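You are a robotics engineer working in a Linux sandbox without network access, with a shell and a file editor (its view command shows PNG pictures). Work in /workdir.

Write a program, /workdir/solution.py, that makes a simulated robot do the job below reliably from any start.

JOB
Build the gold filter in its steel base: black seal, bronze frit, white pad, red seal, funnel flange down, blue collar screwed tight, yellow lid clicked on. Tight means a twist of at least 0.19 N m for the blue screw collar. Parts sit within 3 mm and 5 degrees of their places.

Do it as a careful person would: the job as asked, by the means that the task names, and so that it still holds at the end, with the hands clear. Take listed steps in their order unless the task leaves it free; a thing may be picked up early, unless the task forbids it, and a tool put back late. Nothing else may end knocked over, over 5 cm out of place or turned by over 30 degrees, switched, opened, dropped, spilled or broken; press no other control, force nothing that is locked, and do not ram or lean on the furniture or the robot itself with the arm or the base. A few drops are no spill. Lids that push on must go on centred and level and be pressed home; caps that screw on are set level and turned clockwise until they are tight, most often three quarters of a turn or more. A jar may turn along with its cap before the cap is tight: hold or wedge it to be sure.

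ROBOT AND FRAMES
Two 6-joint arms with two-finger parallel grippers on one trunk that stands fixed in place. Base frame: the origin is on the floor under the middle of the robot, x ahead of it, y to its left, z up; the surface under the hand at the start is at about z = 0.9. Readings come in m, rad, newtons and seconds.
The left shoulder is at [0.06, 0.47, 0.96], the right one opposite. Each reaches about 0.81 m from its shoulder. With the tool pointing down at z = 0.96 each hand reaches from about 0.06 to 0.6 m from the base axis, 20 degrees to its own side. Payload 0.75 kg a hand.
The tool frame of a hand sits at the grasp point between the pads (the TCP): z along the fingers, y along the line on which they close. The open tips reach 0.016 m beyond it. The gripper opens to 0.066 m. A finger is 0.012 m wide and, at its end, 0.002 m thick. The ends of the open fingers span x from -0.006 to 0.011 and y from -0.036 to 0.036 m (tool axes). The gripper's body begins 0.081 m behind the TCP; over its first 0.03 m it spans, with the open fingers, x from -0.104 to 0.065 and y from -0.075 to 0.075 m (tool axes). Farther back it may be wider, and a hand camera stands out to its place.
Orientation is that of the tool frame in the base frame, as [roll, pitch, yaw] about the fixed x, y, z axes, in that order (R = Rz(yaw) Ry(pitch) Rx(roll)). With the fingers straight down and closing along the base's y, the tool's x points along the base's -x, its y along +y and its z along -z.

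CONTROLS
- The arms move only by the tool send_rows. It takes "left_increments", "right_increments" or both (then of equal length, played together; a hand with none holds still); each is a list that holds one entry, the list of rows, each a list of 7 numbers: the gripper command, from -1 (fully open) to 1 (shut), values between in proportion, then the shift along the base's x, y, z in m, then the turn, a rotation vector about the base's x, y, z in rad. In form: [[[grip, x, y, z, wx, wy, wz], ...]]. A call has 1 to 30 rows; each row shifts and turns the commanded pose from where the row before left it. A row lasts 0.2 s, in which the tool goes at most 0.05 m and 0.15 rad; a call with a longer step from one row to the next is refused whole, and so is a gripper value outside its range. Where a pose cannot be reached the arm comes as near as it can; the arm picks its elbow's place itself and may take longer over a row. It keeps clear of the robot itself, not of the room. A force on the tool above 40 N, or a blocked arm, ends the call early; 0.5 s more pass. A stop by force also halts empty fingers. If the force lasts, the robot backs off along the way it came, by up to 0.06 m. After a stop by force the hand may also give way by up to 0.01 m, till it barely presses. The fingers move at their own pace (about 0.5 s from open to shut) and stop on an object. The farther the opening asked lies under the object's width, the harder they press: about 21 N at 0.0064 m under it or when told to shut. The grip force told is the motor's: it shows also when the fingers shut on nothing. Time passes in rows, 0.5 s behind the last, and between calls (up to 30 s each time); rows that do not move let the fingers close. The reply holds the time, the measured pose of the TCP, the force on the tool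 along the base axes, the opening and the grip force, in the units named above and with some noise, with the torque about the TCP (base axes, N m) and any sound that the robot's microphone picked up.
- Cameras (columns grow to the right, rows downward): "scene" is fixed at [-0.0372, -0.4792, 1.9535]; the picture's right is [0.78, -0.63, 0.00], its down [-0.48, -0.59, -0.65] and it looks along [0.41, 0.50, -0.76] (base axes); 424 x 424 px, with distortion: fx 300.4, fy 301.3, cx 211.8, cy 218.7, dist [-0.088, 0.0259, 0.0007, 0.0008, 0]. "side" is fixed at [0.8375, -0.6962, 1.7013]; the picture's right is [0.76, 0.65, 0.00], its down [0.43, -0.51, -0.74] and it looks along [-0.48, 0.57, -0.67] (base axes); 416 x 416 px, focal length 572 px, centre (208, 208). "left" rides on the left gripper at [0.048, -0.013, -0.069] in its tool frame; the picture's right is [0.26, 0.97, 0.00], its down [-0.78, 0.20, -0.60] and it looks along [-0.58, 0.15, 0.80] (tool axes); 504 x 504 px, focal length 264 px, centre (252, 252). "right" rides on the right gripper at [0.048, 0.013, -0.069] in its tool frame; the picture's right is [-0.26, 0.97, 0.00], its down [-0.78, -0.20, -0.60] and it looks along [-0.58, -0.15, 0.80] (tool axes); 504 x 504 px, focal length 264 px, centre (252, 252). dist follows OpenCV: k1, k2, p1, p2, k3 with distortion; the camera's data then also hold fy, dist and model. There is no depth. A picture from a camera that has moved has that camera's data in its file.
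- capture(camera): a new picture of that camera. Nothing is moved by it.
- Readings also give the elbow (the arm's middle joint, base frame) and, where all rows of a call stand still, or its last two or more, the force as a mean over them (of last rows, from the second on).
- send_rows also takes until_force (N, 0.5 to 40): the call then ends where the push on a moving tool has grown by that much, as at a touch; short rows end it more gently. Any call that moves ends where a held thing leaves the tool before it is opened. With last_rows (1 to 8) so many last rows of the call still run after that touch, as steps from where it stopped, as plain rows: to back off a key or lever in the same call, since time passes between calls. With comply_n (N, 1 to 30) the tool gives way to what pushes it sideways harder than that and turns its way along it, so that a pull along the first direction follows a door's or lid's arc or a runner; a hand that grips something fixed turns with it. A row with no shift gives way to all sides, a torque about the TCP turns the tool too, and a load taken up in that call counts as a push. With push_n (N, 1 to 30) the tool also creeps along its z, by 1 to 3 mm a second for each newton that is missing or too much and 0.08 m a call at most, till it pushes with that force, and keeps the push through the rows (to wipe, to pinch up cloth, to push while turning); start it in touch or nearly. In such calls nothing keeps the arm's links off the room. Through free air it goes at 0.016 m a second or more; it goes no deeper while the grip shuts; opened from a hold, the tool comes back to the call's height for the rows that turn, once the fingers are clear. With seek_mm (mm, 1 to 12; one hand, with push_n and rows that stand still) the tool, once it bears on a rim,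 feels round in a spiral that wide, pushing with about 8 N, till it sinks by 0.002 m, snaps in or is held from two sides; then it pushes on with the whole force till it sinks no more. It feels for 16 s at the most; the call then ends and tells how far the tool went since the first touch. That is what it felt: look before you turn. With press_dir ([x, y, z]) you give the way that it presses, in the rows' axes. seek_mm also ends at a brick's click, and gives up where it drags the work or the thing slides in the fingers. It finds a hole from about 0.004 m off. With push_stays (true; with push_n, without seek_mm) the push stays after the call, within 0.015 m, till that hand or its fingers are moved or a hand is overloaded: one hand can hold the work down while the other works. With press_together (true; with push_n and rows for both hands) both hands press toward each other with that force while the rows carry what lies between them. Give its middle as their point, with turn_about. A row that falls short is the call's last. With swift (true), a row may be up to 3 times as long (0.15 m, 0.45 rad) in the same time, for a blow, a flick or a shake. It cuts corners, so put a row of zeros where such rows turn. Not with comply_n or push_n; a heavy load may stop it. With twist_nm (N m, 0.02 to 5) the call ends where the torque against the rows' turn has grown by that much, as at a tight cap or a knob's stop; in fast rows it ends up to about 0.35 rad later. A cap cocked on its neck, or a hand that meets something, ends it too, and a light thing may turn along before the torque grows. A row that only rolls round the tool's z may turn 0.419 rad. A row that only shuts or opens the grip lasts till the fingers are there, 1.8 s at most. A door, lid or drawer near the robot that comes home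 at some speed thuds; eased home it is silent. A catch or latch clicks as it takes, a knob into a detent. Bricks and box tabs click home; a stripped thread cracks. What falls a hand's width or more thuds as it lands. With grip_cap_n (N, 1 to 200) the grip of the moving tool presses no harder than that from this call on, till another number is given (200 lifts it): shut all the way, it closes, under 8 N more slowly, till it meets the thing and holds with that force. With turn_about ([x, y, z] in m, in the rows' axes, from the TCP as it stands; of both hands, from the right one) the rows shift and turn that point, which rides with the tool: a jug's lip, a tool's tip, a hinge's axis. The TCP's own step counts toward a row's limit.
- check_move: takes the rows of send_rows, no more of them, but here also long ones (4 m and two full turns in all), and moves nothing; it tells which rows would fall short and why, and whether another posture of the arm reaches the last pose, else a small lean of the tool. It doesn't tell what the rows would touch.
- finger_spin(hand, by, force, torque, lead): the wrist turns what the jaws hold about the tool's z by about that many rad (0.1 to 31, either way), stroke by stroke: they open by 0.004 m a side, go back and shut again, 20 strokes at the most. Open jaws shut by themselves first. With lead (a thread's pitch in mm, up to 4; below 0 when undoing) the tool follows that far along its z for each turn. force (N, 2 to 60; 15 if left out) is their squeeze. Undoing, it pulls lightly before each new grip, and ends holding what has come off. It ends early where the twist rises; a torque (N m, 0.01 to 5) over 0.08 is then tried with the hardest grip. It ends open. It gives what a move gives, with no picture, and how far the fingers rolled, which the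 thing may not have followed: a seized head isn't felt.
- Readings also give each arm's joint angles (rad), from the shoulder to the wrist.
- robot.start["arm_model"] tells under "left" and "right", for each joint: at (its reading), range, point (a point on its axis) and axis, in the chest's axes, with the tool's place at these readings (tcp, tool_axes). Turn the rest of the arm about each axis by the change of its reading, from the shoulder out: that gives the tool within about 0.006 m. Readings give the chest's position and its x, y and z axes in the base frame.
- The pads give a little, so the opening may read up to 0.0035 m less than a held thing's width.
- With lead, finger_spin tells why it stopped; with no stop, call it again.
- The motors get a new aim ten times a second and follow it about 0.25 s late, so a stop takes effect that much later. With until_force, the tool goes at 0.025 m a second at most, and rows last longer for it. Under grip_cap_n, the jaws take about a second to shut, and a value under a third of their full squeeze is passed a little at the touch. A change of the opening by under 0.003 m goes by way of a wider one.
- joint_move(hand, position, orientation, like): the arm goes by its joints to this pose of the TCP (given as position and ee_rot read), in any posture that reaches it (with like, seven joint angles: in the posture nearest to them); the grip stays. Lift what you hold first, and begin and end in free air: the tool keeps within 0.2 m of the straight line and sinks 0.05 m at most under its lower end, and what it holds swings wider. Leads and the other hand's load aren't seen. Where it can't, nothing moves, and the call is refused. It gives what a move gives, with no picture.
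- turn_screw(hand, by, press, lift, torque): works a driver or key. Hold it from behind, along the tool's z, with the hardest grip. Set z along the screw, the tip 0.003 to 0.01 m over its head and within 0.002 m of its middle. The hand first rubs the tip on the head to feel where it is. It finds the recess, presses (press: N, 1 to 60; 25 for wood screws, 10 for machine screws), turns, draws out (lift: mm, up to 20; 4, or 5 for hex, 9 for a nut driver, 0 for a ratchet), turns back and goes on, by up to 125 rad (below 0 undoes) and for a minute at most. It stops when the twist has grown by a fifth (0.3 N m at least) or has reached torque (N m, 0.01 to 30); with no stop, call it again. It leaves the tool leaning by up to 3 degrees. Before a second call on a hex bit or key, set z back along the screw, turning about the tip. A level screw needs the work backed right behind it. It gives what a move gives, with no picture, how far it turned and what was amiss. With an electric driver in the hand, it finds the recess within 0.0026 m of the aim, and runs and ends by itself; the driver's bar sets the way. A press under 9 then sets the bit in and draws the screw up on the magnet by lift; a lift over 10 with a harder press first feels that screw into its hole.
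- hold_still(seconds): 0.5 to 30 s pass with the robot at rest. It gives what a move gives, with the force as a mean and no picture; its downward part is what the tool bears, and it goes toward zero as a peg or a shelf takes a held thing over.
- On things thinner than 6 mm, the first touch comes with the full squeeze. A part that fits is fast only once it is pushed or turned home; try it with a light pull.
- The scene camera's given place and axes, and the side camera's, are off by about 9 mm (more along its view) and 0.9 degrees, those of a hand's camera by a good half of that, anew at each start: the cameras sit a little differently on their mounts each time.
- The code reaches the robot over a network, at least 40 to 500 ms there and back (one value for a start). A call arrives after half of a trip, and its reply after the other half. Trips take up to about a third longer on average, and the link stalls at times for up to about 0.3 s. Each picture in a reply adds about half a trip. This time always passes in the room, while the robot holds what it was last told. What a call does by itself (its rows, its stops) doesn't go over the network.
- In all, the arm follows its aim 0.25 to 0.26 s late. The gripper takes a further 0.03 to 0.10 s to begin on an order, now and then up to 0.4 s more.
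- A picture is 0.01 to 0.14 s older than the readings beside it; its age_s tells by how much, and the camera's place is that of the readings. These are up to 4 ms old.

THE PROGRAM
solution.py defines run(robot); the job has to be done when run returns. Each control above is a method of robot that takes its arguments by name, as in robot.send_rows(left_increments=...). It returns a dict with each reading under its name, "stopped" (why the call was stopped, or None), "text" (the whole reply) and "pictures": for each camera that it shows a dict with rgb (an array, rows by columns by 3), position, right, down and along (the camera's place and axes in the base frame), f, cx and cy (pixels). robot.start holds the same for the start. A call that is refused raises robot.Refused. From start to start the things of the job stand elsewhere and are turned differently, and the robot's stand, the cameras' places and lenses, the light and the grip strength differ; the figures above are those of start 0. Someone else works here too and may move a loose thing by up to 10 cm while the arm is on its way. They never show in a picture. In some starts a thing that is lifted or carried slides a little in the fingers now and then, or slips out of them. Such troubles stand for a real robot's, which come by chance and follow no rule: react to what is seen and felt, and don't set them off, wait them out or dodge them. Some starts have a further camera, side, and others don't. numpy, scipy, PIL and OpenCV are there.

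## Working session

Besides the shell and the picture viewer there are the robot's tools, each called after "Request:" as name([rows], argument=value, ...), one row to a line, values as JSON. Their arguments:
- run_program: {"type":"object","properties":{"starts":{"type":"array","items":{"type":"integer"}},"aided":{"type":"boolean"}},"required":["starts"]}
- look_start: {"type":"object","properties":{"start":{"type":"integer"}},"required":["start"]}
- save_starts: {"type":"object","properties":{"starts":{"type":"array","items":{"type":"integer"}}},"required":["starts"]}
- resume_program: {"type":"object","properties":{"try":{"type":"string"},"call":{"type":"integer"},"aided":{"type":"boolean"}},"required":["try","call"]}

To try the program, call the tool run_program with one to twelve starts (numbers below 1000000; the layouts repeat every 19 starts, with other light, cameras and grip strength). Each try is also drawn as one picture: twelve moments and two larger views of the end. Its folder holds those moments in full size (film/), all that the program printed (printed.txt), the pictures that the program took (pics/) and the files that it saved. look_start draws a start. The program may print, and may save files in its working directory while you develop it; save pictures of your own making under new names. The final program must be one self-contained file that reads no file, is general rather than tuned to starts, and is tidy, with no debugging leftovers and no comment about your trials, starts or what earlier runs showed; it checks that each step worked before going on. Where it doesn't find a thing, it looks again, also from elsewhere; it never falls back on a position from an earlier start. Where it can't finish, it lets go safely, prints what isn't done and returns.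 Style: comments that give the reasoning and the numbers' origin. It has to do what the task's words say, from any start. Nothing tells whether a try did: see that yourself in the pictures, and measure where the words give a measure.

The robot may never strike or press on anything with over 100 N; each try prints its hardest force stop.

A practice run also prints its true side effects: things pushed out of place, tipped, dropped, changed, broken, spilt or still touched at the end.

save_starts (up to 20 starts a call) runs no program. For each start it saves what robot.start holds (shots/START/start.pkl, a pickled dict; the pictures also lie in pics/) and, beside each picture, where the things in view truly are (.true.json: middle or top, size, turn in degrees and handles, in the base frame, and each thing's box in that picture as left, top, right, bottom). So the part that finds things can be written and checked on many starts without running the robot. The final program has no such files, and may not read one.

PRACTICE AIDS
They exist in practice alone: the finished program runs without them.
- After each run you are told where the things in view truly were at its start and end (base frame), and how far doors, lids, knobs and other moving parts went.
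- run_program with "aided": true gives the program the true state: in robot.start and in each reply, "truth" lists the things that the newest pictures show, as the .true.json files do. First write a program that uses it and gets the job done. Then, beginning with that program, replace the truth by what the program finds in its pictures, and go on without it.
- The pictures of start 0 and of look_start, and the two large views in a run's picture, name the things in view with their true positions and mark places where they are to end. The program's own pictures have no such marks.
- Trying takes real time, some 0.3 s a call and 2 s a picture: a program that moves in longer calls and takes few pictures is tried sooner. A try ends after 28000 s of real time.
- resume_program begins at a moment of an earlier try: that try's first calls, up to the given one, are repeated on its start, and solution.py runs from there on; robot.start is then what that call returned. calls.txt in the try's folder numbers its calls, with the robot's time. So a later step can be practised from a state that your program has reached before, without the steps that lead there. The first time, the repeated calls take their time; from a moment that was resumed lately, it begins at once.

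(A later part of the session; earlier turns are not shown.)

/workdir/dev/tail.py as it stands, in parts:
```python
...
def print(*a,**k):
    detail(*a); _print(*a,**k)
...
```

```bash
cd /workdir && cat src/g_steps.py dev/tail.py dev/all.py build.py
```

```text
# ---------------------------------------------------------------- the steps

# Heights of each part's underside over the bench when it is in place. The four discs make a stack of 12 mm
# on the well's floor; the funnel's spigot stands on that; the collar's ledge closes on the flange.
SEATS = dict(zip(DISCS, WELL_FLOOR + np.cumsum([0] + [SHAPES[name].height for name in DISCS])))
SEATS.update({"funnel": 56 * MM, "collar": 50 * MM, "lid": 108 * MM})
FUNNEL_TOP = 116 * MM
THREAD_TOP = 54 * MM             # where the collar rests before it is turned: two turns of 2 mm over its seat
TIGHT = 0.19                     # N m, from the task
TWIST_FRICTION = 0.11            # N m: the most that the wrist reads while the collar turns freely


class Job(Handler):
    """The seven parts, in their order."""

    def over_base(self, thing):
        """The part's place in the frame of the base, and its tilt against it."""
        place, axes = thing.pose()
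        return (place - self.base.place) @ self.base.axes, angle(axes[:, 2], self.base.axes[:, 2])

    def height(self, thing):
        return self.over_base(thing)[0][2]

    def look_at_work(self, held=None):
        """Tracks the base, the tall parts on it and the part in the hand."""
        standing = [thing for thing in self.assembly() if thing.name not in DISCS]
        seen = self.look(*standing, in_view=0.12)
        if held is not None:
            self.check_hold(held)
        return any(seen)

    def level_axes(self, thing, heading, tilt):
        """The tool's axes that set the held part's axis along the base's."""
        axes = tool_axes(heading, tilt)
        return rot(swing(axes @ thing.axes[:, 2], self.base.axes[:, 2])) @ axes

    def fetch(self, thing, lowest, entry):
        """Picks a part and holds it 2 cm over the height at which it enters. Returns the hand's heading and tilt."""
        heights = (lowest, entry + 0.02)
        tilt = self.pick(thing, heights)
        heading = self.heading_at_base(self.arm, thing, tilt, heights)[1]
        axes = self.level_axes(thing, heading, tilt)
        above = self.base.pose((0, 0, entry + 0.04))[0] - axes @ thing.place
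        self.travel(above, axes, above[2])
        self.world.doubt(self.base, 1 * MM, 0.2 * MM, 0.1 * DEG)
        if not self.look_at_work(thing):
            raise Trouble("the base is not where it was")
        self.hover(thing, (heading, tilt), self.base, entry + 0.017, 3 * MM, 5 * MM)
        return heading, tilt

    def hover(self, thing, stance, guide, height, sideways, upright):
        """Holds the part at this height on the axis of the guide (base or funnel), as checked in a picture."""
        def target():
            return guide.pose((0, 0, height - (0 if guide is self.base else self.height(guide))))[0]

        for _ in range(5):
            self.arm.settle(target(), self.level_axes(thing, *stance), thing.place, 0.8 * sideways, 0.8 * upright)
            if not self.look_at_work(thing):
                raise Trouble("the base is not where it was")
            miss = target() - thing.pose()[0]
            if flat(miss) < sideways and abs(miss[2]) < upright:
                return

    def let_go(self, thing, height):
        """Leaves the part on the base, where it is now expected at this height."""
        self.arm.set_grip(OPEN)
        self.world.put(thing, *self.base.pose((0, 0, height)), 0.7 * MM, 1.5 * MM, 1.5 * DEG, self.base)

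    def sink(self, thing, depth, rows):
        """Lets the held part sink below this height under a light push, feeling for the way where it catches."""
        for options in ({}, {"seek_mm": 2.5}, {"seek_mm": 4}):
            self.arm.press(8 if options else 5, rows, **options)
            self.world.doubt(thing, 0.3 * MM, 0.5 * MM, 1 * DEG)
            self.look_at_work(thing)
            if self.height(thing) < depth:
                return True
        return False

    # -- discs

    def put_disc(self, thing):
        stance = self.fetch(thing, RIM, RIM + 4 * MM)
        self.drop(thing, stance)

    def drop(self, thing, stance):
        arm = self.arm
        corners = np.vstack([finger_points([TIP_NEAR, TIP_FAR], side, arm.opening) for side in (1, -1)])
        overhang = max(0, -((corners - thing.place) @ thing.axes[:, 2]).min())
        self.hover(thing, stance, self.base, RIM + overhang + 2.5 * MM, 0.9 * MM, 1.8 * MM)
        self.let_go(thing, SEATS[thing.name])
        arm.shift(UP * 0.015 - arm.pose()[1][:, 2] * 0.04)
        self.look(self.base, thing)

    # -- funnel

    def put_funnel(self, thing):
        stance = self.fetch(thing, SEATS["funnel"], RIM)
        for _ in range(3):
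            self.hover(thing, stance, self.base, RIM + 5 * MM, 0.9 * MM, 2 * MM)
            if self.sink(thing, RIM - 0.5 * MM, 8):
                break
        else:
            raise Trouble("the funnel does not go into the well")
        self.let_go(thing, SEATS["funnel"])
        self.arm.shift(UP * 0.03, pace=0.01)
        self.look_at_work()

    # -- collar

    def put_collar(self, thing):
        funnel = self.things["funnel"]
        stance = self.fetch(thing, THREAD_TOP, FUNNEL_TOP)
        for _ in range(3):
            # The skirt has 3.7 mm of play round the tube, but the ledge, 16 mm higher up, only 0.5 mm.
            self.hover(thing, stance, funnel, FUNNEL_TOP + 6 * MM, 1.5 * MM, 3 * MM)
            self.hover(thing, stance, funnel, FUNNEL_TOP - 9 * MM, 0.7 * MM, 3 * MM)
            if self.sink(thing, FUNNEL_TOP - 19 * MM, 5):
                break
        else:
            raise Trouble("the collar does not go over the funnel")
        self.hover(thing, stance, self.base, RIM + 7 * MM, 0.8 * MM, 4 * MM)
        if not self.sink(thing, THREAD_TOP + 4.5 * MM, 8):
            raise Trouble("the collar does not go over the neck")
        self.screw(thing, *stance)

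    def stroke_range(self, centre, point):
        """The least tilt at which the hand can swing widely round the collar, and the ends of that swing."""
        arm, middle = self.arm, self.arm.heading(centre)
        for tilt in np.arange(0, 49, 4) * DEG:
            for half in np.array([45, 40, 35, 30]) * DEG:
                if all(np.isfinite(self.strain(arm, [centre], tool_axes(middle + end, tilt), point, self.assembly()))
                       for end in (half, -half)):
                    return tilt, middle + half, middle - half
        raise Trouble("the collar is out of reach for turning")

    def arc(self, turn, centre, point):
        """Joint readings that turn the hand about the base's axis, with a point of the tool at this centre."""
        axes, path = self.arm.pose()[1], []
        for share in np.linspace(0, 1, int(abs(turn) / 0.1) + 2)[1:]:
            path += self.arm.line(centre, rot(self.base.axes[:, 2] * turn * share) @ axes, point,
                                  start=path[-1] if path else None)[-1:]
        return path

    def facing(self):
        """The hand's heading, from its closing line."""
        across = self.arm.pose()[1][:, 1]
        return np.arctan2(-across[0], across[1])

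    def screw(self, collar, heading, tilt):
        arm = self.arm
        height, width, point, squeeze = GRIPS["collar"]
        pressing = {"push_n": 8, "press_dir": [0, 0, -1]}
        centre = collar.pose((0, 0, height))[0]
        tilt, first, last = self.stroke_range(centre, point)
        turned, firm = 0.0, 0
        for _ in range(24):
            at, axes = arm.pose()
            middle = (collar.pose((0, 0, height))[0] - at) @ axes if collar.holder is arm else point
            start = self.facing()
            while firm < 3 and self.facing() > last + 5 * DEG:
                if not firm and arm.follow(self.arc(last - self.facing(), arm.pose(middle)[0], middle),
                                           twist_nm=0.3, **pressing):
                    break
                for _ in range(3):
                    arm.send([[SHUT, 0, 0, 0, 0, 0, -3 * DEG]] * 2 + [[SHUT, 0, 0, 0, 0, 0, 0]] * 2,
                             turn_about=(arm.pose()[1] @ middle).tolist(), **pressing)
                    twist = arm.reply[arm.side + "_moment"][2]
                    firm += twist > TIGHT + TWIST_FRICTION
                    print("   twist", twist, round((turned + start - self.facing()) / DEG))
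                    if firm >= 3:
                        break
            turned += start - self.facing()
            self.let_go(collar, max(THREAD_TOP - turned / np.pi * MM, SEATS["collar"]))
            self.world.doubt(self.base, 2 * MM, 0.1 * MM, 0.1 * DEG)
            self.look_at_work()
            if firm >= 3:
                arm.shift(UP * 0.03, pace=0.01)
                return
            centre = collar.pose((0, 0, height))[0]
            arm.follow(self.arc(first - self.facing(), centre, point))
            self.look_at_work()
            arm.settle(collar.pose((0, 0, height))[0], tool_axes(first, tilt), point, 1.0 * MM, 2 * MM)
            arm.set_grip(SHUT, grip_cap_n=squeeze)
        raise Trouble("the collar does not get tight")

    # -- lid

    def put_lid(self, thing):
        funnel = self.things["funnel"]
        stance = self.fetch(thing, SEATS["lid"], FUNNEL_TOP)
        self.arm.heard.clear()
        for _ in range(3):
            self.hover(thing, stance, funnel, FUNNEL_TOP + 5 * MM, 0.7 * MM, 2 * MM)
            if self.sink(thing, FUNNEL_TOP - 2.5 * MM, 8):
                break
        else:
            raise Trouble("the lid does not go onto the funnel")
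        for force in (12, 15, 18):
            if not self.clicked():
                self.arm.press(force)
        if not self.clicked():
            raise Trouble("no click")
        self.let_go(thing, SEATS["lid"])
        self.arm.shift(UP * 0.02, pace=0.01)
        self.look_at_work()

    def clicked(self):
        return any("snap" in line or "click" in line for line in self.arm.heard)

    # -- all of it

    def install(self, thing):
        step = {"funnel": self.put_funnel, "collar": self.put_collar, "lid": self.put_lid}.get(thing.name, self.put_disc)
        for _ in range(6):
            try:
                step(thing)
                return
            except Setback as setback:
                print(f"{thing.name}: {setback}; trying again")
                self.arm.set_grip(OPEN)
                self.find_again(thing)
        raise Trouble(f"the {thing.name} could not be put in place")

    def finish(self):
        self.arm.set_grip(OPEN)
        self.park()


def run(robot):
    job = Job(robot)
    waiting = list(SEATS)
    try:
        job.survey()
        while waiting:
            job.install(job.things[waiting[0]])
            waiting.pop(0)
    except Trouble as trouble:
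        print(f"Stopped: {trouble}. Not done: {', '.join(waiting)}.")
    job.finish()

# ================================================================ development harness
import pickle as _pk, os as _os, sys as _sys, time as _time, traceback as _tb
np.set_printoptions(precision=3, suppress=True, linewidth=200)
TN={"base":"steel filter base","black seal":"black seal","bronze frit":"bronze frit","white pad":"white filter pad","red seal":"red seal","funnel":"clear filter funnel","collar":"blue screw collar","lid":"yellow funnel lid"}
_DETAIL=[]
def detail(*a): _DETAIL.append(' '.join(map(str,a)))
_print=print
def print(*a,**k):
    detail(*a); _print(*a,**k)
class Proxy:
    def __init__(s, robot, first=0):
        s.robot, s.start, s.n, s.log, s.truth, s.clock = robot, robot.start, first, [], {}, 0
    def __getattr__(s, name):
        def f(**k):
            r = getattr(s.robot, name)(**k); s.n += 1
            if r.get('truth'): s.truth = {t['name']: t for t in r['truth']}
            if name != 'capture':
                s.clock = r.get('clock')
                s.log.append((s.n, name, k, {a: b for a, b in r.items() if a not in ('pictures', 'truth')}))
                L = r['text'].split('\n'); i = max(j for j, l in enumerate(L) if l.startswith('chest axes'))
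                side = 'left' if 'left_increments' in k else 'right'
                detail('   [%d]' % s.n, name, side[0], len(k.get(side + '_increments', [[]])[0]), {a: b for a, b in k.items() if 'incr' not in a and a not in ('press_dir', 'turn_about')} or '', 'p', r[side + '_position'], 'F', r[side + '_wrist_force'], 'Mz', r[side + '_moment'][2], 'w', r[side + '_gripper_width'], *L[i + 1:])
            return r
        return f
def snapshot(job):
    w = job.world
    return dict(P=w.P.copy(), working=job.arm and job.arm.side,
        arms={a.side: {k: (list(v) if isinstance(v, list) else v) for k, v in vars(a).items() if k not in ('robot',)} | {'reply': None} for a in job.arms},
        things={n: {k: (v.copy() if isinstance(v, np.ndarray) else v) for k, v in vars(t).items() if k not in ('shape',)} | dict(holder=None if t.holder is None else getattr(t.holder, 'side', 'base')) for n, t in w.things.items()},
        extra={k: v for k, v in vars(job).items() if isinstance(v, (int, float, str, bool, dict, set)) and k != 'things'})
def restore(job, s):
    job.world.P = s['P'].copy(); A = {a.side: a for a in job.arms}; A['base'] = job.base; A[None] = None
    job.arm = A[s['working']]; vars(job).update(s['extra'])
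    for k, v in s['arms'].items(): vars(A[k]).update(v)
    for n, t in s['things'].items(): vars(job.things[n]).update(t, holder=A[t['holder']])
def true_place(truth, name):
    t = truth.get(TN[name])
    if not t: return None
    c = np.array(t['centre'], float)
    if name == 'base': y = np.radians(t['yaw']); c[:2] -= 0.011 * np.array([-np.sin(y), np.cos(y)])
    return c
def harness(robot, cls, resume=None):
    px = Proxy(robot)
    if resume:
        ck = _pk.load(open('/workdir/runs/' + resume[0] + '/marks.pkl', 'rb')); start0 = ck['start']; m = ck[resume[1]]
        px.start = start0; job = cls(px); restore(job, m['state']); px.n = m['n']; job.kw = m['kw']
    else: start0 = robot.start; job = cls(px)
    marks = {'start': start0}; looks = []
    def mark(name, **kw):
        while name in marks: name += '+'
        marks[name] = dict(n=px.n, state=snapshot(job), kw=kw); detail('MARK', repr(name), 'call', px.n, 't', px.clock, kw)
    job.mark = mark
    W = job.world; prep, meas = W.prepare, W.measure
    def prepare(arm, p):
        looks.append(dict(n=px.n, side=arm.side, jpg=cv2.imencode('.png', p.raw['rgb'])[1], cam={k: p.raw[k] for k in ('f', 'cx', 'cy')}, joints=p.joints, opening=p.opening, state=snapshot(job), fits=[], truth=px.truth))
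        prep(arm, p)
    def measure(arm, p, thing, **k):
        f = meas(arm, p, thing, **k)
        if f.in_view > 0:
            L = Outline(p, thing.shape, f.place, f.axes, W.others(thing))
            looks[-1]['fits'].append(dict(name=thing.name, pixels=L.pixels, groups=L.groups, support=f.support, in_view=f.in_view, surprise=f.surprise, corr=f.correction, place=f.place, axes=f.axes, eye=p.eye, cam=p.axes))
        extra = ''
        if thing.holder is not None and job.base.known:
            o, t = job.over_base(thing); extra = 'over %s %.1f' % ((o * 1000).round(1), t / DEG)
        t = px.truth.get(TN[thing.name]); b = true_place(px.truth, 'base')
        if t and thing.holder is not None and b is not None: extra += ' TRUE %s tilt %s' % (((true_place(px.truth, thing.name) - b + UP * (0.03 - thing.shape.height / 2)) * 1000).round(0), t['tilt'])
        elif t: extra += ' TRUE %s yaw %s tilt %s' % (t['centre'], t['yaw'], t['tilt'])
        detail('  [%d] L%d %s %-11s view %.2f sup %.2f surp %.1f' % (px.n, len(looks) - 1, arm.side[0], thing.name, f.in_view, f.support, f.surprise), (f.correction[:3] * 1000).round(1), (f.correction[3:] / DEG).round(1), extra)
        return f
    W.prepare, W.measure = prepare, measure
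    init = Picture.__init__
    def pinit(s, data, *a): init(s, data, *a); s.raw = data
    Picture.__init__ = pinit
    def wrap(name, before=None, after=None):
        fn = getattr(job, name)
        def g(*a, **k):
            if before: before(*a)
            r = fn(*a, **k)
            if after: after(r, *a)
            return r
        setattr(job, name, g)
    wrap('install', lambda t: mark(t.name))
    wrap('fetch', None, lambda r, t, *a: mark('above ' + t.name, stance=r))
    wrap('screw', lambda t, *a: mark('screw', args=a))
    wrap('plan', None, lambda r, t, *a: detail('PLAN', t.name, r[0].side, 'tilt', round(r[1] / DEG), 'heading', round(r[2] / DEG)))
    wrap('let_go', lambda t, *a: detail('LET GO', t.name, (job.over_base(t)[0] * 1000).round(1), round(job.over_base(t)[1] / DEG, 1)))
    def finish():
        Picture.__init__ = init
        _pk.dump(marks, open('marks.pkl', 'wb')); _pk.dump(dict(looks=looks, calls=px.log, start=start0), open('log.pkl', 'wb'))
        open('detail.txt', 'w').write('\n'.join(_DETAIL) + '\n')
    return job, px, finish
def guarded(robot, body, resume=None):
    job, px, finish = harness(robot, Job, resume); t = _time.process_time()
    try: body(job, px)
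    except Exception: print(_tb.format_exc()[-700:])
    finally: print('cpu %.0f' % (_time.process_time() - t)); finish()
def rest(job, first):
    names = list(SEATS)
    for n in names[names.index(first):]: job.install(job.things[n])
    job.finish()
_run = run
def run(robot):
    def body(job, px):
        cls = globals()['Job']; globals()['Job'] = lambda r: job
        try: _run(px)
        finally: globals()['Job'] = cls
    guarded(robot, body)
import sys,glob
s=''.join(open(f).read() for f in sorted(glob.glob('/workdir/src/[a-y]_*.py')))
if len(sys.argv)>1: s+=open('/workdir/dev/tail.py').read()+open(sys.argv[1]).read()
open('/workdir/solution.py','w').write(s.rstrip('\n')+'\n'); compile(s,'solution.py','exec')
```

```bash
cd /workdir && sed -n '/MARK .screw/,$p' runs/020_start0/detail.txt | cut -c1-230 | grep -v ' funnel ' | head -190
```

```text
MARK 'screw' call 185 t 268.1 {'args': (np.float64(0.6060037124399583), np.float64(0.13962634015954636))}
   [186] send_rows r 9 {'twist_nm': 0.3, 'push_n': 8} p [0.4807, -0.1781, 0.9764] F [-4.4, -2.1, 9.2] Mz 0.07 w 0.0555
LET GO collar [ 0.5  0.6 54.4] 1.4
   [187] send_rows r 1  p [0.481, -0.1778, 0.9762] F [1.8, 1.3, 0.0] Mz -0.02 w 0.0659
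  [188] L64 r base        view 0.26 sup 0.81 surp 1.6 [0.1 0.5 0.7] [0.  0.5]  TRUE [0.48, -0.163, 0.93] yaw -7.0 tilt 0
  [188] L64 r collar      view 0.44 sup 0.97 surp 0.8 [0.1 0.3 1. ] [-0.3 -0.1] over [ 0.  -0.  53.7] 0.0 TRUE [ 0. -0. 54.] tilt 0
   [189] send_rows r 17  p [0.4755, -0.1763, 0.965] F [-5.7, -3.7, -1.8] Mz -0.02 w 0.0659
  [190] L65 r base        view 0.28 sup 0.79 surp 1.3 [-0.7 -0.4 -0.1] [-0.6 -0.1]  TRUE [0.48, -0.163, 0.93] yaw -7.0 tilt 0
  [190] L65 r collar      view 0.39 sup 0.97 surp 1.5 [ 0.  -0.4 -0.2] [0.2 0.1] over [ 0.1  0.2 54.7] 0.2 TRUE [ 0. -0. 54.] tilt 0
   [191] send_rows r 3  p [0.4809, -0.1739, 0.9755] F [-4.9, -3.2, -1.8] Mz 0.02 w 0.0659
   [192] send_rows r 5  p [0.4804, -0.1746, 0.9755] F [-4.2, -3.3, -1.5] Mz -0.02 w 0.0659
   [193] send_rows r 1 {'grip_cap_n': 15} p [0.4801, -0.1744, 0.9755] F [-2.7, -2.4, -0.5] Mz 0.02 w 0.0555
   [194] send_rows r 17 {'twist_nm': 0.3, 'push_n': 8} p [0.483, -0.1778, 0.9746] F [-1.5, -1.2, 12.5] Mz 0.01 w 0.0555
LET GO collar [ 0.1  0.1 54.6] 0.2
   [195] send_rows r 1  p [0.4828, -0.1781, 0.9729] F [2.3, 2.0, 0.5] Mz -0.02 w 0.0659
  [196] L66 r base        view 0.19 sup 0.67 surp 0.8 [0.8 0.3 0.9] [-0.2 -0. ]  TRUE [0.481, -0.163, 0.93] yaw -7.0 tilt 0
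  [196] L66 r collar      view 0.42 sup 0.91 surp 0.7 [-0.1  0.2  0.8] [-0.2  0.3] over [ 0.  -0.  53.3] 0.0 TRUE [-1. -0. 53.] tilt 0
   [197] send_rows r 17  p [0.4801, -0.1746, 0.9626] F [5.5, 2.9, 1.9] Mz -0.02 w 0.0659
  [198] L67 r base        view 0.19 sup 0.83 surp 0.5 [0.2 0.3 0. ] [ 0.2 -0.1]  TRUE [0.481, -0.163, 0.93] yaw -7.0 tilt 0
  [198] L67 r collar      view 0.40 sup 0.84 surp 1.5 [ 0.1 -0.4  0. ] [-0.1 -0.1] over [-0.1  0.2 54. ] 0.4 TRUE [-1. -0. 53.] tilt 0
   [199] send_rows r 6  p [0.4783, -0.1746, 0.9696] F [0.9, 1.5, -1.8] Mz 0.01 w 0.0659
   [200] send_rows r 5  p [0.4806, -0.1746, 0.9783] F [-1.9, -0.3, -2.4] Mz 0.02 w 0.0659
   [201] send_rows r 5  p [0.4802, -0.1752, 0.975] F [5.6, 3.6, 0.2] Mz -0.01 w 0.0659
   [202] send_rows r 1 {'grip_cap_n': 15} p [0.4799, -0.175, 0.9751] F [7.2, 5.2, 1.1] Mz 0.02 w 0.0555
   [203] send_rows r 17 {'twist_nm': 0.3, 'push_n': 8} p [0.4822, -0.178, 0.9742] F [-0.7, -0.2, 7.4] Mz 0.05 w 0.0555
LET GO collar [ 0.  0. 54.] 0.4
   [204] send_rows r 1  p [0.4818, -0.1785, 0.9742] F [-2.1, -1.6, -1.4] Mz 0.0 w 0.0659
  [205] L68 r base        view 0.20 sup 0.68 surp 1.0 [0.7 0.5 1.2] [0.5 0.1]  TRUE [0.481, -0.163, 0.93] yaw -7.0 tilt 0
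  [205] L68 r collar      view 0.42 sup 0.97 surp 0.7 [-0.   0.3  0.6] [-0.4  0.1] over [-0.  -0.  52.8] 0.0 TRUE [-1. -0. 53.] tilt 0
   [206] send_rows r 17  p [0.4784, -0.1769, 0.9558] F [6.0, 3.7, 0.6] Mz 0.0 w 0.0659
  [207] L69 r base        view 0.21 sup 0.87 surp 1.0 [ 0.6  0.4 -0.3] [-0.2 -0.4]  TRUE [0.481, -0.163, 0.93] yaw -7.0 tilt 0
  [207] L69 r collar      view 0.39 sup 0.87 surp 1.8 [ 0.  -0.5  0.1] [0.  0.1] over [ 0.   0.3 53.4] 0.4 TRUE [-1. -0. 53.] tilt 0
   [208] send_rows r 3  p [0.4782, -0.1749, 0.9727] F [-5.4, -2.9, -2.1] Mz -0.04 w 0.0659
   [209] send_rows r 5  p [0.4802, -0.174, 0.9754] F [-2.5, -1.7, -0.5] Mz -0.01 w 0.0659
   [210] send_rows r 1 {'grip_cap_n': 15} p [0.4802, -0.1739, 0.9754] F [-4.3, -3.0, 0.5] Mz -0.03 w 0.0555
   [211] send_rows r 17 {'twist_nm': 0.3, 'push_n': 8} p [0.4832, -0.1782, 0.9746] F [-2.4, -1.5, 2.5] Mz 0.08 w 0.0555
LET GO collar [ 0.   0.1 53.4] 0.5
   [212] send_rows r 1  p [0.4831, -0.1788, 0.9746] F [-2.2, -1.2, -0.7] Mz 0.03 w 0.0659
  [213] L70 r base        view 0.18 sup 0.76 surp 0.4 [0.9 0.4 1.2] [ 0.2 -0.2]  TRUE [0.481, -0.163, 0.93] yaw -7.0 tilt 0
  [213] L70 r collar      view 0.42 sup 0.97 surp 0.7 [-0.1  0.3  0.6] [-0.3  0.2] over [-0.   0.  52.3] 0.0 TRUE [-1. -0. 52.] tilt 0
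   [214] send_rows r 17  p [0.479, -0.1732, 0.962] F [5.8, 3.9, 1.9] Mz 0.0 w 0.0659
  [215] L71 r base        view 0.19 sup 0.83 surp 0.5 [0.3 0.4 0.2] [-0.1 -0.2]  TRUE [0.481, -0.163, 0.93] yaw -7.0 tilt 0
  [215] L71 r collar      view 0.40 sup 0.89 surp 1.8 [ 0.1 -0.5 -0. ] [ 0.1 -0. ] over [-0.   0.3 52.9] 0.4 TRUE [-1. -0. 52.] tilt 0
   [216] send_rows r 3  p [0.4791, -0.175, 0.9706] F [-6.4, -4.0, -1.7] Mz -0.02 w 0.0659
   [217] send_rows r 5  p [0.4807, -0.1747, 0.9742] F [-1.7, -0.3, -2.0] Mz 0.03 w 0.0659
   [218] send_rows r 1 {'grip_cap_n': 15} p [0.48, -0.1746, 0.975] F [-3.8, -2.2, -3.4] Mz -0.01 w 0.0555
   [219] send_rows r 17 {'twist_nm': 0.3, 'push_n': 8} p [0.4824, -0.1781, 0.9741] F [-3.9, -4.1, 4.5] Mz 0.02 w 0.0555
LET GO collar [ 0.   0.  52.8] 0.3
   [220] send_rows r 1  p [0.4822, -0.1784, 0.974] F [1.2, 0.7, 1.1] Mz -0.02 w 0.0659
  [221] L72 r base        view 0.19 sup 0.66 surp 0.8 [0.9 0.2 0.8] [-0.2 -0.2]  TRUE [0.481, -0.163, 0.93] yaw -7.0 tilt 0
  [221] L72 r collar      view 0.43 sup 0.99 surp 0.5 [-0.1  0.2  0.5] [-0.3  0.4] over [ 0.  -0.  51.8] 0.0 TRUE [-1. -0. 52.] tilt 0
   [222] send_rows r 17  p [0.4801, -0.1748, 0.9571] F [2.1, 0.7, -1.8] Mz 0.0 w 0.0659
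  [223] L73 r base        view 0.18 sup 0.85 surp 0.6 [0.2 0.2 0.2] [ 0.1 -0.2]  TRUE [0.481, -0.163, 0.93] yaw -7.0 tilt 0
  [223] L73 r collar      view 0.37 sup 0.78 surp 1.3 [ 0.2 -0.3 -0.1] [-0.1 -0.1] over [-0.1  0.1 52.2] 0.5 TRUE [-1. -0. 52.] tilt 0
   [224] send_rows r 3  p [0.4795, -0.1747, 0.9705] F [-0.1, 0.2, -2.9] Mz -0.01 w 0.0659
   [225] send_rows r 5  p [0.4801, -0.1747, 0.9768] F [0.5, 0.0, -2.0] Mz 0.02 w 0.0659
   [226] send_rows r 1 {'grip_cap_n': 15} p [0.48, -0.1745, 0.9772] F [1.5, 1.0, 0.7] Mz -0.01 w 0.0555
   [227] send_rows r 17 {'twist_nm': 0.3, 'push_n': 8} p [0.4827, -0.1784, 0.9764] F [-1.1, 0.3, 2.8] Mz 0.05 w 0.0559
LET GO collar [-0.  -0.  52.1] 0.5
   [228] send_rows r 1  p [0.4825, -0.1786, 0.9723] F [-2.9, -2.3, 0.1] Mz 0.02 w 0.0659
  [229] L74 r base        view 0.19 sup 0.68 surp 0.8 [0.9 0.3 1.2] [-0.2 -0.1]  TRUE [0.481, -0.163, 0.93] yaw -7.0 tilt 0
  [229] L74 r collar      view 0.42 sup 0.96 surp 0.5 [-0.1  0.2  0.4] [-0.3  0.4] over [-0.  -0.  51.3] 0.0 TRUE [-1. -0. 51.] tilt 0
   [230] send_rows r 17  p [0.4794, -0.1753, 0.9578] F [6.6, 5.2, 1.5] Mz -0.02 w 0.0659
  [231] L75 r base        view 0.19 sup 0.85 surp 1.0 [ 0.1 -0.1 -0.3] [-0.3 -0.3]  TRUE [0.481, -0.163, 0.93] yaw -7.0 tilt 0
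  [231] L75 r collar      view 0.39 sup 0.84 surp 1.3 [ 0.2 -0.3  0. ] [-0.  -0.1] over [-0.1  0.2 51.7] 0.5 TRUE [-1. -0. 51.] tilt 0
   [232] send_rows r 3  p [0.4787, -0.1753, 0.9712] F [-5.1, -3.3, -1.3] Mz 0.02 w 0.0659
   [233] send_rows r 5  p [0.4807, -0.1751, 0.9766] F [-3.6, -3.0, -1.1] Mz 0.02 w 0.0659
   [234] send_rows r 5  p [0.4808, -0.1751, 0.9768] F [1.4, 1.5, 0.5] Mz 0.03 w 0.0659
   [235] send_rows r 5  p [0.4804, -0.1728, 0.9733] F [6.5, 5.1, 2.0] Mz 0.0 w 0.0659
   [236] send_rows r 5  p [0.4799, -0.1744, 0.9731] F [3.7, 2.0, 0.9] Mz 0.0 w 0.0659
   [237] send_rows r 1 {'grip_cap_n': 15} p [0.4799, -0.1745, 0.9733] F [5.6, 4.3, -0.2] Mz -0.01 w 0.0555
   [238] send_rows r 17 {'twist_nm': 0.3, 'push_n': 8} p [0.4826, -0.178, 0.9724] F [4.7, 2.6, 12.4] Mz 0.05 w 0.0555
LET GO collar [-0.  -0.  51.7] 0.5
   [239] send_rows r 1  p [0.4831, -0.1776, 0.9715] F [4.2, 3.3, 0.6] Mz -0.02 w 0.0659
  [240] L76 r base        view 0.18 sup 0.70 surp 0.4 [0.4 0.1 0.9] [-0.  -0.3]  TRUE [0.481, -0.163, 0.93] yaw -7.0 tilt 0
  [240] L76 r collar      view 0.42 sup 0.96 surp 0.6 [-0.1  0.2  0.6] [-0.3  0.3] over [ 0.  -0.  50.8] 0.0 TRUE [-1. -0. 51.] tilt 0
   [241] send_rows r 17  p [0.477, -0.1782, 0.9558] F [7.3, 5.5, 0.4] Mz -0.02 w 0.0659
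  [242] L77 r base        view 0.23 sup 0.83 surp 0.8 [ 0.2  0.1 -0.6] [-0.2 -0.3]  TRUE [0.481, -0.163, 0.93] yaw -7.0 tilt 0
  [242] L77 r collar      view 0.39 sup 0.92 surp 1.6 [ 0.  -0.5 -0.1] [0.  0.1] over [-0.1  0.2 51.4] 0.4 TRUE [-1. -0. 51.] tilt 0
   [243] send_rows r 3  p [0.4794, -0.1749, 0.9723] F [-5.9, -5.0, -2.1] Mz 0.0 w 0.0659
   [244] send_rows r 5  p [0.4814, -0.1742, 0.973] F [-5.8, -5.2, -2.6] Mz -0.04 w 0.0659
   [245] send_rows r 5  p [0.4808, -0.1735, 0.9729] F [-2.0, -1.0, 0.3] Mz -0.03 w 0.0659
   [246] send_rows r 1 {'grip_cap_n': 15} p [0.4805, -0.1731, 0.9729] F [-1.7, -1.2, 1.1] Mz 0.01 w 0.0551
   [247] send_rows r 17 {'twist_nm': 0.3, 'push_n': 8} p [0.4855, -0.1783, 0.9696] F [0.6, -1.1, 14.9] Mz 0.06 w 0.0555
LET GO collar [-0.  -0.  51.3] 0.5
   [248] send_rows r 1  p [0.4855, -0.1784, 0.9696] F [1.5, 1.0, 0.8] Mz 0.01 w 0.0659
  [249] L78 r base        view 0.17 sup 0.60 surp 0.4 [0.6 0.  0.5] [-0.1  0. ]  TRUE [0.481, -0.163, 0.93] yaw -7.0 tilt 0
  [249] L78 r collar      view 0.43 sup 0.97 surp 0.6 [-0.1  0.3  0.5] [-0.2  0.3] over [-0.   0.  50.3] 0.0 TRUE [-1. -0. 50.] tilt 0
   [250] send_rows r 17  p [0.4755, -0.1718, 0.9529] F [-3.1, -3.0, -0.6] Mz -0.02 w 0.0659
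  [251] L79 r base        view 0.20 sup 0.90 surp 0.8 [-0.1 -0.1 -0.2] [-0.1 -0.2]  TRUE [0.481, -0.163, 0.93] yaw -7.0 tilt 0
  [251] L79 r collar      view 0.39 sup 0.79 surp 1.7 [ 0.  -0.5  0. ] [-0.  0.] over [-0.1  0.3 50.8] 0.4 TRUE [-1. -0. 50.] tilt 0
   [252] send_rows r 4  p [0.4795, -0.1732, 0.9619] F [-6.0, -3.9, -0.9] Mz -0.04 w 0.0659
   [253] send_rows r 6  p [0.4812, -0.1732, 0.969] F [-2.7, -2.6, -2.6] Mz 0.01 w 0.0659
   [254] send_rows r 5  p [0.4823, -0.1739, 0.9707] F [5.7, 4.1, 1.2] Mz 0.05 w 0.0659
   [255] send_rows r 5  p [0.4814, -0.1745, 0.9724] F [3.1, 2.7, -1.1] Mz -0.01 w 0.0659
   [256] send_rows r 5  p [0.4798, -0.1749, 0.9723] F [3.2, 3.4, 0.1] Mz 0.02 w 0.0659
   [257] send_rows r 1 {'grip_cap_n': 15} p [0.4799, -0.1752, 0.9725] F [5.2, 3.8, 0.0] Mz 0.01 w 0.0551
   [258] send_rows r 17 {'twist_nm': 0.3, 'push_n': 8} p [0.4767, -0.1736, 0.9689] F [-4.8, -0.8, 3.5] Mz 0.27 w 0.0559
LET GO collar [-0.   0.  50.8] 0.4
   [259] send_rows r 1  p [0.4771, -0.1732, 0.9685] F [3.9, 2.2, 1.5] Mz 0.02 w 0.0659
  [260] L80 r base        view 0.25 sup 0.78 surp 1.7 [0.9 3.3 0.6] [0.7 0.3]  TRUE [0.484, -0.16, 0.93] yaw -18.0 tilt 0
  [260] L80 r collar      view 0.41 sup 0.97 surp 1.2 [0.2 0.8 0.1] [-0.7  0.2] over [ 0. -0. 50.] 0.0 TRUE [ 0. -1. 50.] tilt 0
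   [261] send_rows r 17  p [0.4829, -0.1791, 0.9598] F [1.8, 1.2, -1.5] Mz 0.01 w 0.0659
  [262] L81 r base        view 0.21 sup 0.72 surp 1.2 [-0.1  2.3 -0.5] [-0.1 -0.4]  TRUE [0.484, -0.16, 0.93] yaw -18.0 tilt 0
  [262] L81 r collar      view 0.40 sup 0.91 surp 2.9 [-0.1 -0.9  0.3] [0.5 0.3] over [ 0.1  0.7 50.1] 0.6 TRUE [ 0. -1. 50.] tilt 0
   [263] send_rows r 3  p [0.4813, -0.1732, 0.9708] F [-5.9, -4.1, -1.0] Mz -0.01 w 0.0659
   [264] send_rows r 5  p [0.483, -0.1704, 0.9711] F [1.7, 2.0, 1.6] Mz 0.01 w 0.0659
   [265] send_rows r 5  p [0.4812, -0.1717, 0.9697] F [-1.0, -0.4, 0.8] Mz 0.01 w 0.0659
   [266] send_rows r 5  p [0.4828, -0.171, 0.9721] F [1.1, 1.4, -1.4] Mz 0.0 w 0.0659
   [267] send_rows r 5  p [0.4814, -0.1711, 0.9728] F [4.6, 3.5, 0.7] Mz -0.01 w 0.0659
   [268] send_rows r 1 {'grip_cap_n': 15} p [0.4813, -0.171, 0.973] F [5.5, 3.0, 0.3] Mz -0.01 w 0.0562
   [269] send_rows r 17 {'twist_nm': 0.3, 'push_n': 8} p [0.4891, -0.1795, 0.9556] F [5.8, 0.7, 9.2] Mz 0.2 w 0.0533
LET GO collar [ 0.1  0.1 50.3] 0.4
   [270] send_rows r 1  p [0.4892, -0.1794, 0.9555] F [1.3, 1.2, 0.7] Mz 0.02 w 0.0659
  [271] L82 r base        view 0.20 sup 0.53 surp 2.2 [-4.3 -1.9  0.2] [-0.9 -0.1]  TRUE [0.482, -0.164, 0.93] yaw -25.0 tilt 0
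  [271] L82 r collar      view 0.38 sup 0.85 surp 1.3 [-3.6 -1.9  0.7] [-0.2  0.2] over [-0.  0. 50.] 0.0 TRUE [-0. -0. 50.] tilt 0
   [272] send_rows r 17  p [0.4724, -0.1739, 0.9524] F [5.0, 2.9, -0.7] Mz -0.02 w 0.0659
  [273] L83 r base        view 0.23 sup 0.83 surp 1.3 [-1.7 -1.4 -0.6] [-0.3 -0.2]  TRUE [0.482, -0.164, 0.93] yaw -25.0 tilt 0
  [273] L83 r collar      view 0.39 sup 0.90 surp 0.8 [-0.1 -0.5  0.6] [-0. -0.] over [-0.   0.  50.1] 0.4 TRUE [-0. -0. 50.] tilt 0
   [274] send_rows r 4  p [0.472, -0.174, 0.9602] F [-8.5, -4.9, -13.1] Mz 0.01 w 0.0659
   [275] send_rows r 6  p [0.4742, -0.1697, 0.9672] F [-8.2, -2.6, -14.9] Mz 0.03 w 0.0655
   [276] send_rows r 5  p [0.479, -0.1737, 0.9661] F [1.1, 2.3, -12.8] Mz 0.02 w 0.0655
   [277] send_rows r 5  p [0.4848, -0.1824, 0.987] F [0.1, -0.7, -1.2] Mz 0.0 w 0.0659
   [278] send_rows r 6  p [0.4811, -0.1759, 0.987] F [2.5, 2.0, 6.7] Mz -0.06 w 0.0659
   [279] send_rows r 6  p [0.4808, -0.1763, 0.987] F [0.9, -0.6, 13.4] Mz 0.01 w 0.0659
   [280] send_rows r 1 {'grip_cap_n': 15} p [0.4824, -0.1779, 0.9871] F [6.3, 2.8, 14.7] Mz 0.12 w 0.0466
   [281] send_rows r 17 {'twist_nm': 0.3, 'push_n': 8} p [0.5008, -0.2001, 0.9879] F [4.4, -7.1, 9.4] Mz 0.26 w 0.0377
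LET GO collar [-0.1 -0.4 50.7] 0.4
   [282] send_rows r 1  p [0.4953, -0.1932, 0.9873] F [6.6, -2.8, 10.9] Mz 0.27 w 0.0659
  [283] L84 r base        view 0.21 sup 0.22 surp 4.3 [ -0.1 -15.3   8. ] [-0.5  0.1]  TRUE [0.488, -0.19, 0.93] yaw -54.0 tilt 0
  [283] L84 r collar      view 0.46 sup 0.25 surp 3.9 [-11.7  -4.7 -11.3] [-1.9  2.8] over [-0.  0. 50.] 0.0 TRUE [-0. -1. 50.] tilt 0
   [284] send_rows r 17  p [0.4697, -0.1712, 0.9863] F [-7.6, -6.8, 15.4] Mz -0.4 w 0.0644
  [285] L85 r base        view 0.28 sup 0.23 surp 4.4 [15.6 -2.7 -4.1] [-0.5 -0.9]  TRUE [0.488, -0.19, 0.93] yaw -54.0 tilt 0
  [285] L85 r collar      view 0.49 sup 0.36 surp 4.3 [  6.4 -13.5 -16.6] [-1.6  2.3] over [-0.  0. 50.] 0.0 TRUE [-0.  0. 51.] tilt 0
   [286] send_rows r 3  p [0.4727, -0.169, 0.9883] F [-18.8, -12.9, 25.3] Mz -0.58 w 0.0629
   [287] send_rows r 6  p [0.4753, -0.1693, 0.9882] F [0.9, 0.0, 0.2] Mz -0.03 w 0.0659 stops so far: 1, the hardest at 40 N stopped in row 5 (right hand): the force on the tool passed its limit at 40 N (the readings are from afte
collar: stopped in row 5 (right hand): the force on the tool passed its limit at 40 N (the readings are from after the stop); the commanded pose is now the measured one; trying again
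   [288] send_rows r 1  p [0.4748, -0.1696, 0.9882] F [-1.2, -1.4, -0.8] Mz -0.06 w 0.0655 stops so far: 1, the hardest at 40 N
   [289] send_rows r 6  p [0.461, -0.1805, 1.0869] F [-4.5, -3.6, -3.7] Mz 0.0 w 0.0655 stops so far: 1, the hardest at 40 N
   [291] send_rows r 10  p [0.2335, -0.3802, 1.1499] F [2.4, 1.0, 2.3] Mz -0.03 w 0.0655 stops so far: 1, the hardest at 40 N
   [292] send_rows l 14  p [0.3251, 0.0161, 1.1019] F [-2.8, 7.9, -3.6] Mz -0.02 w 0.0659 stops so far: 1, the hardest at 40 N
  [293] L87 l lid         view 0.33 sup 0.86 surp 0.3 [-0.5  0.6 -0.8] [0.1 0.1]  TRUE [0.334, -0.125, 0.906] yaw 96.0 tilt 0
  [293] L87 l base        view 0.40 sup 0.47 surp 2.8 [-9.7 -8.3 14.7] [-1.3 -0.1]  TRUE [0.489, -0.19, 0.93] yaw -53.0 tilt 0
   [294] send_rows l 8  p [0.3253, 0.1985, 1.1053] F [2.9, -3.6, 1.5] Mz 0.02 w 0.0659 stops so far: 1, the hardest at 40 N
  [295] L88 l lid         view 0.00 sup 0.00 surp 0.0 [0. 0. 0.] [0. 0.]  TRUE [0.334, -0.125, 0.906] yaw 96.0 tilt 0
  [295] L88 l base        view 0.00 sup 0.00 surp 0.0 [0. 0. 0.] [0. 0.]  TRUE [0.489, -0.19, 0.93] yaw -53.0 tilt 0
   [296] send_rows l 7  p [0.2364, 0.3795, 1.1402] F [1.5, -0.6, 1.4] Mz 0.02 w 0.0659 stops so far: 1, the hardest at 40 N
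   [297] send_rows r 12  p [0.3244, -0.0727, 1.1014] F [-2.2, -5.5, -3.1] Mz 0.07 w 0.0655 stops so far: 1, the hardest at 40 N
  [298] L89 r lid         view 1.00 sup 0.97 surp 0.4 [ 1.  -0.8  0.3] [0.1 0. ]  TRUE [0.334, -0.125, 0.906] yaw 96.0 tilt 0
  [298] L89 r base        view 0.69 sup 0.43 surp 3.3 [-6.3 -5.5  0. ] [0.7 0. ]  TRUE [0.489, -0.19, 0.93] yaw -53.0 tilt 0
  [298] L89 r base        view 0.78 sup 0.43 surp 9.2 [ 10.7 -26.4   3.9] [ 0.9 -0.1]  TRUE [0.489, -0.19, 0.93] yaw -53.0 tilt 0
   [299] send_rows r 8  p [0.3274, -0.2624, 1.1088] F [3.0, 2.2, 2.0] Mz -0.03 w 0.0655 stops so far: 1, the hardest at 40 N
  [300] L90 r lid         view 0.52 sup 0.97 surp 0.3 [-0.4 -0.2 -1. ] [-0.   0.2]  TRUE [0.334, -0.125, 0.906] yaw 96.0 tilt 0
  [300] L90 r base        view 0.64 sup 0.47 surp 4.1 [ 14.9 -18.7   4.1] [-0.6 -0.6]  TRUE [0.489, -0.19, 0.93] yaw -53.0 tilt 0
   [301] send_rows r 4  p [0.3276, -0.1836, 1.1059] F [-0.7, -3.2, -1.3] Mz -0.03 w 0.0655 stops so far: 1, the hardest at 40 N
  [302] L91 r lid         view 0.20 sup 1.00 surp 0.1 [ 0.5 -0.5  0.2] [-0. -0.]  TRUE [0.334, -0.125, 0.906] yaw 96.0 tilt 0
  [302] L91 r base        view 0.76 sup 0.45 surp 5.6 [ -3.5 -19.7   8. ] [0.6 0.2]  TRUE [0.489, -0.19, 0.93] yaw -53.0 tilt 0
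  [302] L91 r base        view 1.00 sup 0.46 surp 5.7 [ 19.1 -26.3  -1.8] [-0.5 -0.3]  TRUE [0.489, -0.19, 0.93] yaw -53.0 tilt 0
  [302] L91 r base        view 1.00 sup 0.45 surp 5.5 [ 17.6 -25.7  -0.6] [-0.3 -0.2]  TRUE [0.489, -0.19, 0.93] yaw -53.0 tilt 0
   [303] send_rows r 7  p [0.3283, -0.3406, 1.1097] F [-2.9, -0.5, -2.4] Mz -0.02 w 0.0655 stops so far: 1, the hardest at 40 N
  [304] L92 r lid         view 0.61 sup 1.00 surp 0.4 [-1.8  0.1 -1.3] [-0.1  0.2]  TRUE [0.334, -0.125, 0.906] yaw 96.0 tilt 0
  [304] L92 r base        view 0.00 sup 0.00 surp 0.0 [0. 0. 0.] [0. 0.]  TRUE [0.489, -0.19, 0.93] yaw -53.0 tilt 0
   [305] send_rows r 9  p [0.3264, -0.1019, 1.1079] F [-3.8, -5.5, -4.4] Mz -0.01 w 0.0655 stops so far: 1, the hardest at 40 N
  [306] L93 r lid         view 1.00 sup 0.89 surp 0.3 [ 0.6 -0.7  0.3] [-0.1 -0.1]  TRUE [0.334, -0.125, 0.906] yaw 96.0 tilt 0
  [306] L93 r base        view 0.71 sup 0.58 surp 3.1 [-3.9 -8.   0.9] [-0.3  0.1]  TRUE [0.489, -0.19, 0.93] yaw -53.0 tilt 0
  [306] L93 r base        view 1.00 sup 0.49 surp 8.2 [  7.5 -24.4   5. ] [ 0.4 -0. ]  TRUE [0.489, -0.19, 0.93] yaw -53.0 tilt 0
   [307] send_rows r 9  p [0.2343, -0.3795, 1.1452] F [2.3, 1.0, 1.6] Mz 0.02 w 0.0655 stops so far: 1, the hardest at 40 N
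   [308] send_rows l 11  p [0.3284, 0.0995, 1.1027] F [-4.0, 4.9, -4.4] Mz 0.01 w 0.0659 stops so far: 1, the hardest at 40 N
  [309] L94 l lid         view 0.42 sup 0.95 surp 0.4 [ 0.   0.1 -2.4] [0.1 0.1]  TRUE [0.334, -0.125, 0.906] yaw 96.0 tilt 0
  [309] L94 l base        view 0.00 sup 0.00 surp 0.0 [0. 0. 0.] [0. 0.]  TRUE [0.489, -0.19, 0.93] yaw -53.0 tilt 0
   [310] send_rows l 7  p [0.3255, 0.1164, 1.1066] F [2.6, -5.0, 2.0] Mz 0.01 w 0.0659 stops so far: 1, the hardest at 40 N
  [311] L95 l lid         view 0.00 sup 0.00 surp 0.0 [0. 0. 0.] [0. 0.]  TRUE [0.334, -0.125, 0.906] yaw 96.0 tilt 0
  [311] L95 l base        view 0.17 sup 0.54 surp 0.5 [-3.4 -2.8 -1.1] [0.  0.1]  TRUE [0.489, -0.19, 0.93] yaw -53.0 tilt 0
   [312] send_rows l 6  p [0.3283, 0.2585, 1.1141] F [3.8, -3.1, 2.5] Mz -0.02 w 0.0659 stops so far: 1, the hardest at 40 N
  [313] L96 l lid         view 0.00 sup 0.00 surp 0.0 [0. 0. 0.] [0. 0.]  TRUE [0.334, -0.125, 0.906] yaw 96.0 tilt 0
  [313] L96 l base        view 0.00 sup 0.00 surp 0.0 [0. 0. 0.] [0. 0.]  TRUE [0.489, -0.19, 0.93] yaw -53.0 tilt 0
Stopped: not found: collar. Not done: collar, lid.
   [314] send_rows l 1  p [0.3272, 0.2588, 1.1137] F [3.0, -3.0, 2.0] Mz 0.01 w 0.0659 stops so far: 1, the hardest at 40 N
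   [315] send_rows l 6  p [0.2365, 0.3776, 1.1399] F [2.1, -1.2, 2.3] Mz 0.02 w 0.0659 stops so far: 1, the hardest at 40 N
cpu 21
```

```bash
cd /workdir && ls runs/020_start9 runs/020_start9/film | head -40; cat runs/020_start9/printed.txt | tail -30; python - <<'E'
import pickle,numpy as np
np.set_printoptions(precision=4,suppress=True,linewidth=200)
L=pickle.load(open('runs/020_start0/log.pkl','rb'))
C={c[0]:c for c in L['calls']}
prev=None
for n in range(183,222):
    if n not in C: continue
    _,name,k,r=C[n]
    p=np.array(r['right_position'])
    rows=np.array(k['right_increments'][0])
    if prev is not None: print(n,len(rows),'push' if 'push_n' in k else '    ','rows sum',rows[:,1:4].sum(0)*1000,'moved',(p-prev)*1000,'first',rows[0,1:4]*1000, r['right_joint angles'])
    prev=p
print(C[194][3]['text'])
E
```

```text
runs/020_start9:
calls.txt
detail.txt
film
film.png
log.pkl
marks.pkl
pics
printed.txt
solution.py

runs/020_start9/film:
00_0s.png
01_22s.png
02_58s.png
03_80s.png
04_116s.png
05_148s.png
06_209s.png
07_263s.png
08_370s.png
09_460s.png
10_598s.png
11_640s.png
   twist 0.32 748
   twist 0.11 755
   twist 0.09 761
   twist 0.3 766
   twist 0.46 772
   twist 0.46 777
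cpu 18
186 9 push rows sum [-0.4624 -0.1381  0.0895] moved [-0.1 -1.3 -0.5] first [-0.828   1.1901  0.    ] [0.634, 0.525, 0.0, 1.091, -0.068, 1.473, 0.794]
187 1      rows sum [0. 0. 0.] moved [ 0.3  0.3 -0.2] first [0. 0. 0.] [0.634, 0.527, 0.0, 1.093, -0.068, 1.471, 0.794]
189 17      rows sum [-1.4768  2.4681  0.5257] moved [ -5.5   1.5 -11.2] first [-1.8751 -1.3664  7.5814] [0.583, 0.538, 0.0, 1.11, 0.084, 1.471, -0.829]
191 3      rows sum [ 3.7682  2.9407 10.8487] moved [ 5.4  2.4 10.5] first [-0.5571  0.7501 -0.3925] [0.611, 0.609, 0.0, 0.951, 0.003, 1.611, -0.805]
192 5      rows sum [-1.4365 -1.0462  0.0678] moved [-0.5 -0.7  0. ] first [-0.4896 -0.3447  0.0211] [0.613, 0.613, 0.0, 0.944, 0.0, 1.623, -0.812]
193 1      rows sum [0. 0. 0.] moved [-0.3  0.2  0. ] first [0. 0. 0.] [0.613, 0.614, 0.0, 0.942, 0.0, 1.625, -0.801]
194 17 push rows sum [ 2.9824 -4.7022  2.8851] moved [ 2.9 -3.4 -0.9] first [ 1.917   0.7212 -4.8161] [0.606, 0.606, 0.0, 0.96, -0.003, 1.606, 0.75]
195 1      rows sum [0. 0. 0.] moved [-0.2 -0.3 -1.7] first [0. 0. 0.] [0.606, 0.604, 0.0, 0.97, -0.003, 1.595, 0.752]
197 17      rows sum [-4.5843  4.6197  1.2028] moved [ -2.7   3.5 -10.3] first [0.3194 1.3679 1.5782] [0.614, 0.613, 0.0, 0.99, -0.005, 1.578, -0.785]
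199 6      rows sum [ 0.6134 -0.5602 13.5507] moved [-1.8  0.   7. ] first [ 0.5134 -0.7308  0.    ] [0.613, 0.606, 0.0, 0.977, 0.003, 1.597, -0.808]
200 5      rows sum [ 1.5379 -0.3314  6.6507] moved [2.3 0.  8.7] first [0. 0. 0.] [0.609, 0.595, 0.0, 0.965, 0.007, 1.599, -0.799]
201 5      rows sum [-1.7399 -0.0706 -3.2422] moved [-0.4 -0.6 -3.3] first [-1.0573  0.2014 -1.1489] [0.609, 0.593, 0.0, 0.979, 0.007, 1.588, -0.805]
202 1      rows sum [0. 0. 0.] moved [-0.3  0.2  0.1] first [0. 0. 0.] [0.609, 0.593, 0.0, 0.981, 0.007, 1.588, -0.803]
203 17 push rows sum [ 3.0369 -5.7405 -1.1207] moved [ 2.3 -3.  -0.9] first [ 2.0018 -0.4815 -8.8328] [0.613, 0.588, 0.0, 0.991, -0.021, 1.576, 0.764]
204 1      rows sum [0. 0. 0.] moved [-0.4 -0.5  0. ] first [0. 0. 0.] [0.613, 0.588, 0.0, 0.993, -0.021, 1.578, 0.768]
206 17      rows sum [-3.5382  2.9712  0.6466] moved [ -3.4   1.6 -18.4] first [ 0.2252  0.1577 -8.5789] [0.611, 0.595, 0.0, 1.04, 0.002, 1.536, -0.784]
208 3      rows sum [0.9665 4.2684 8.1179] moved [-0.2  2.  16.9] first [ -0.9153   1.2322 -11.2519] [0.613, 0.595, 0.0, 0.983, 0.005, 1.59, -0.801]
209 5      rows sum [ 2.7252 -0.7043  2.9372] moved [2.  0.9 2.7] first [ 0.7469 -1.0621 -0.0024] [0.613, 0.597, 0.0, 0.972, 0.005, 1.592, -0.805]
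210 1      rows sum [0. 0. 0.] moved [0.  0.1 0. ] first [0. 0. 0.] [0.613, 0.597, 0.0, 0.972, 0.005, 1.592, -0.805]
211 17 push rows sum [ 0.8872 -4.6775  7.493 ] moved [ 3.  -4.3 -0.8] first [ 0.1517  0.1061 -0.2487] [0.613, 0.595, 0.0, 0.977, -0.023, 1.585, 0.759]
212 1      rows sum [0. 0. 0.] moved [-0.1 -0.6  0. ] first [0. 0. 0.] [0.613, 0.595, 0.0, 0.979, -0.023, 1.587, 0.759]
214 17      rows sum [-3.8736  3.8765 -0.187 ] moved [ -4.1   5.6 -12.6] first [-1.4064  0.8932 -0.6952] [0.614, 0.593, 0.0, 1.023, 0.005, 1.543, -0.787]
216 3      rows sum [ 2.2832 -0.9177  2.5005] moved [ 0.1 -1.8  8.6] first [  0.8891  -0.1075 -10.4862] [0.613, 0.604, 0.0, 0.977, 0.003, 1.595, -0.801]
217 5      rows sum [ 0.6582  0.1957 13.3594] moved [1.6 0.3 3.6] first [-0.187  -0.1307  8.5099] [0.611, 0.604, 0.0, 0.965, 0.002, 1.599, -0.808]
218 1      rows sum [0. 0. 0.] moved [-0.7  0.1  0.8] first [0. 0. 0.] [0.611, 0.602, 0.0, 0.963, 0.003, 1.604, -0.803]
219 17 push rows sum [ 1.8363 -4.3541 -1.4102] moved [ 2.4 -3.5 -0.9] first [ 0.7617  0.9905 -9.1337] [0.611, 0.597, 0.0, 0.976, -0.016, 1.59, 0.757]
220 1      rows sum [0. 0. 0.] moved [-0.2 -0.3 -0.1] first [0. 0. 0.] [0.611, 0.597, 0.0, 0.979, -0.016, 1.588, 0.759]
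clock: 287.3
left_position: [0.2343, 0.3823, 1.143]
left_ee_rot: [-3.126, 0.011, 2.667]
left_wrist_force: [-0.7, 0.3, 0.3]
left_moment: [0.01, -0.01, 0.03]
left_gripper_width: 0.0659
left_grasp_force: 0.1
left_joint angles: [0.45, -0.503, 0.0, 1.766, 0.016, 1.869, -0.021]
left_elbow: [-0.0232, 0.5097, 1.2519]
right_position: [0.483, -0.1778, 0.9746]
right_ee_rot: [-3.119, -0.019, 2.995]
right_wrist_force: [-1.5, -1.2, 12.5]
right_moment: [-0.13, 0.02, 0.01]
right_gripper_width: 0.0555
right_grasp_force: 12.8
right_joint angles: [0.606, 0.606, 0.0, 0.96, -0.003, 1.606, 0.75]
right_elbow: [0.2407, -0.3451, 1.173]
right joints allow a turn about the tool's z of: [2.269, -3.665]
chest position: [-0.0003, -0.0001, 0.96]
chest axes: [[1.0, 0.0, 0.0004], [0.0, 1.0, 0.0001], [-0.0004, -0.0001, 1.0]]
```

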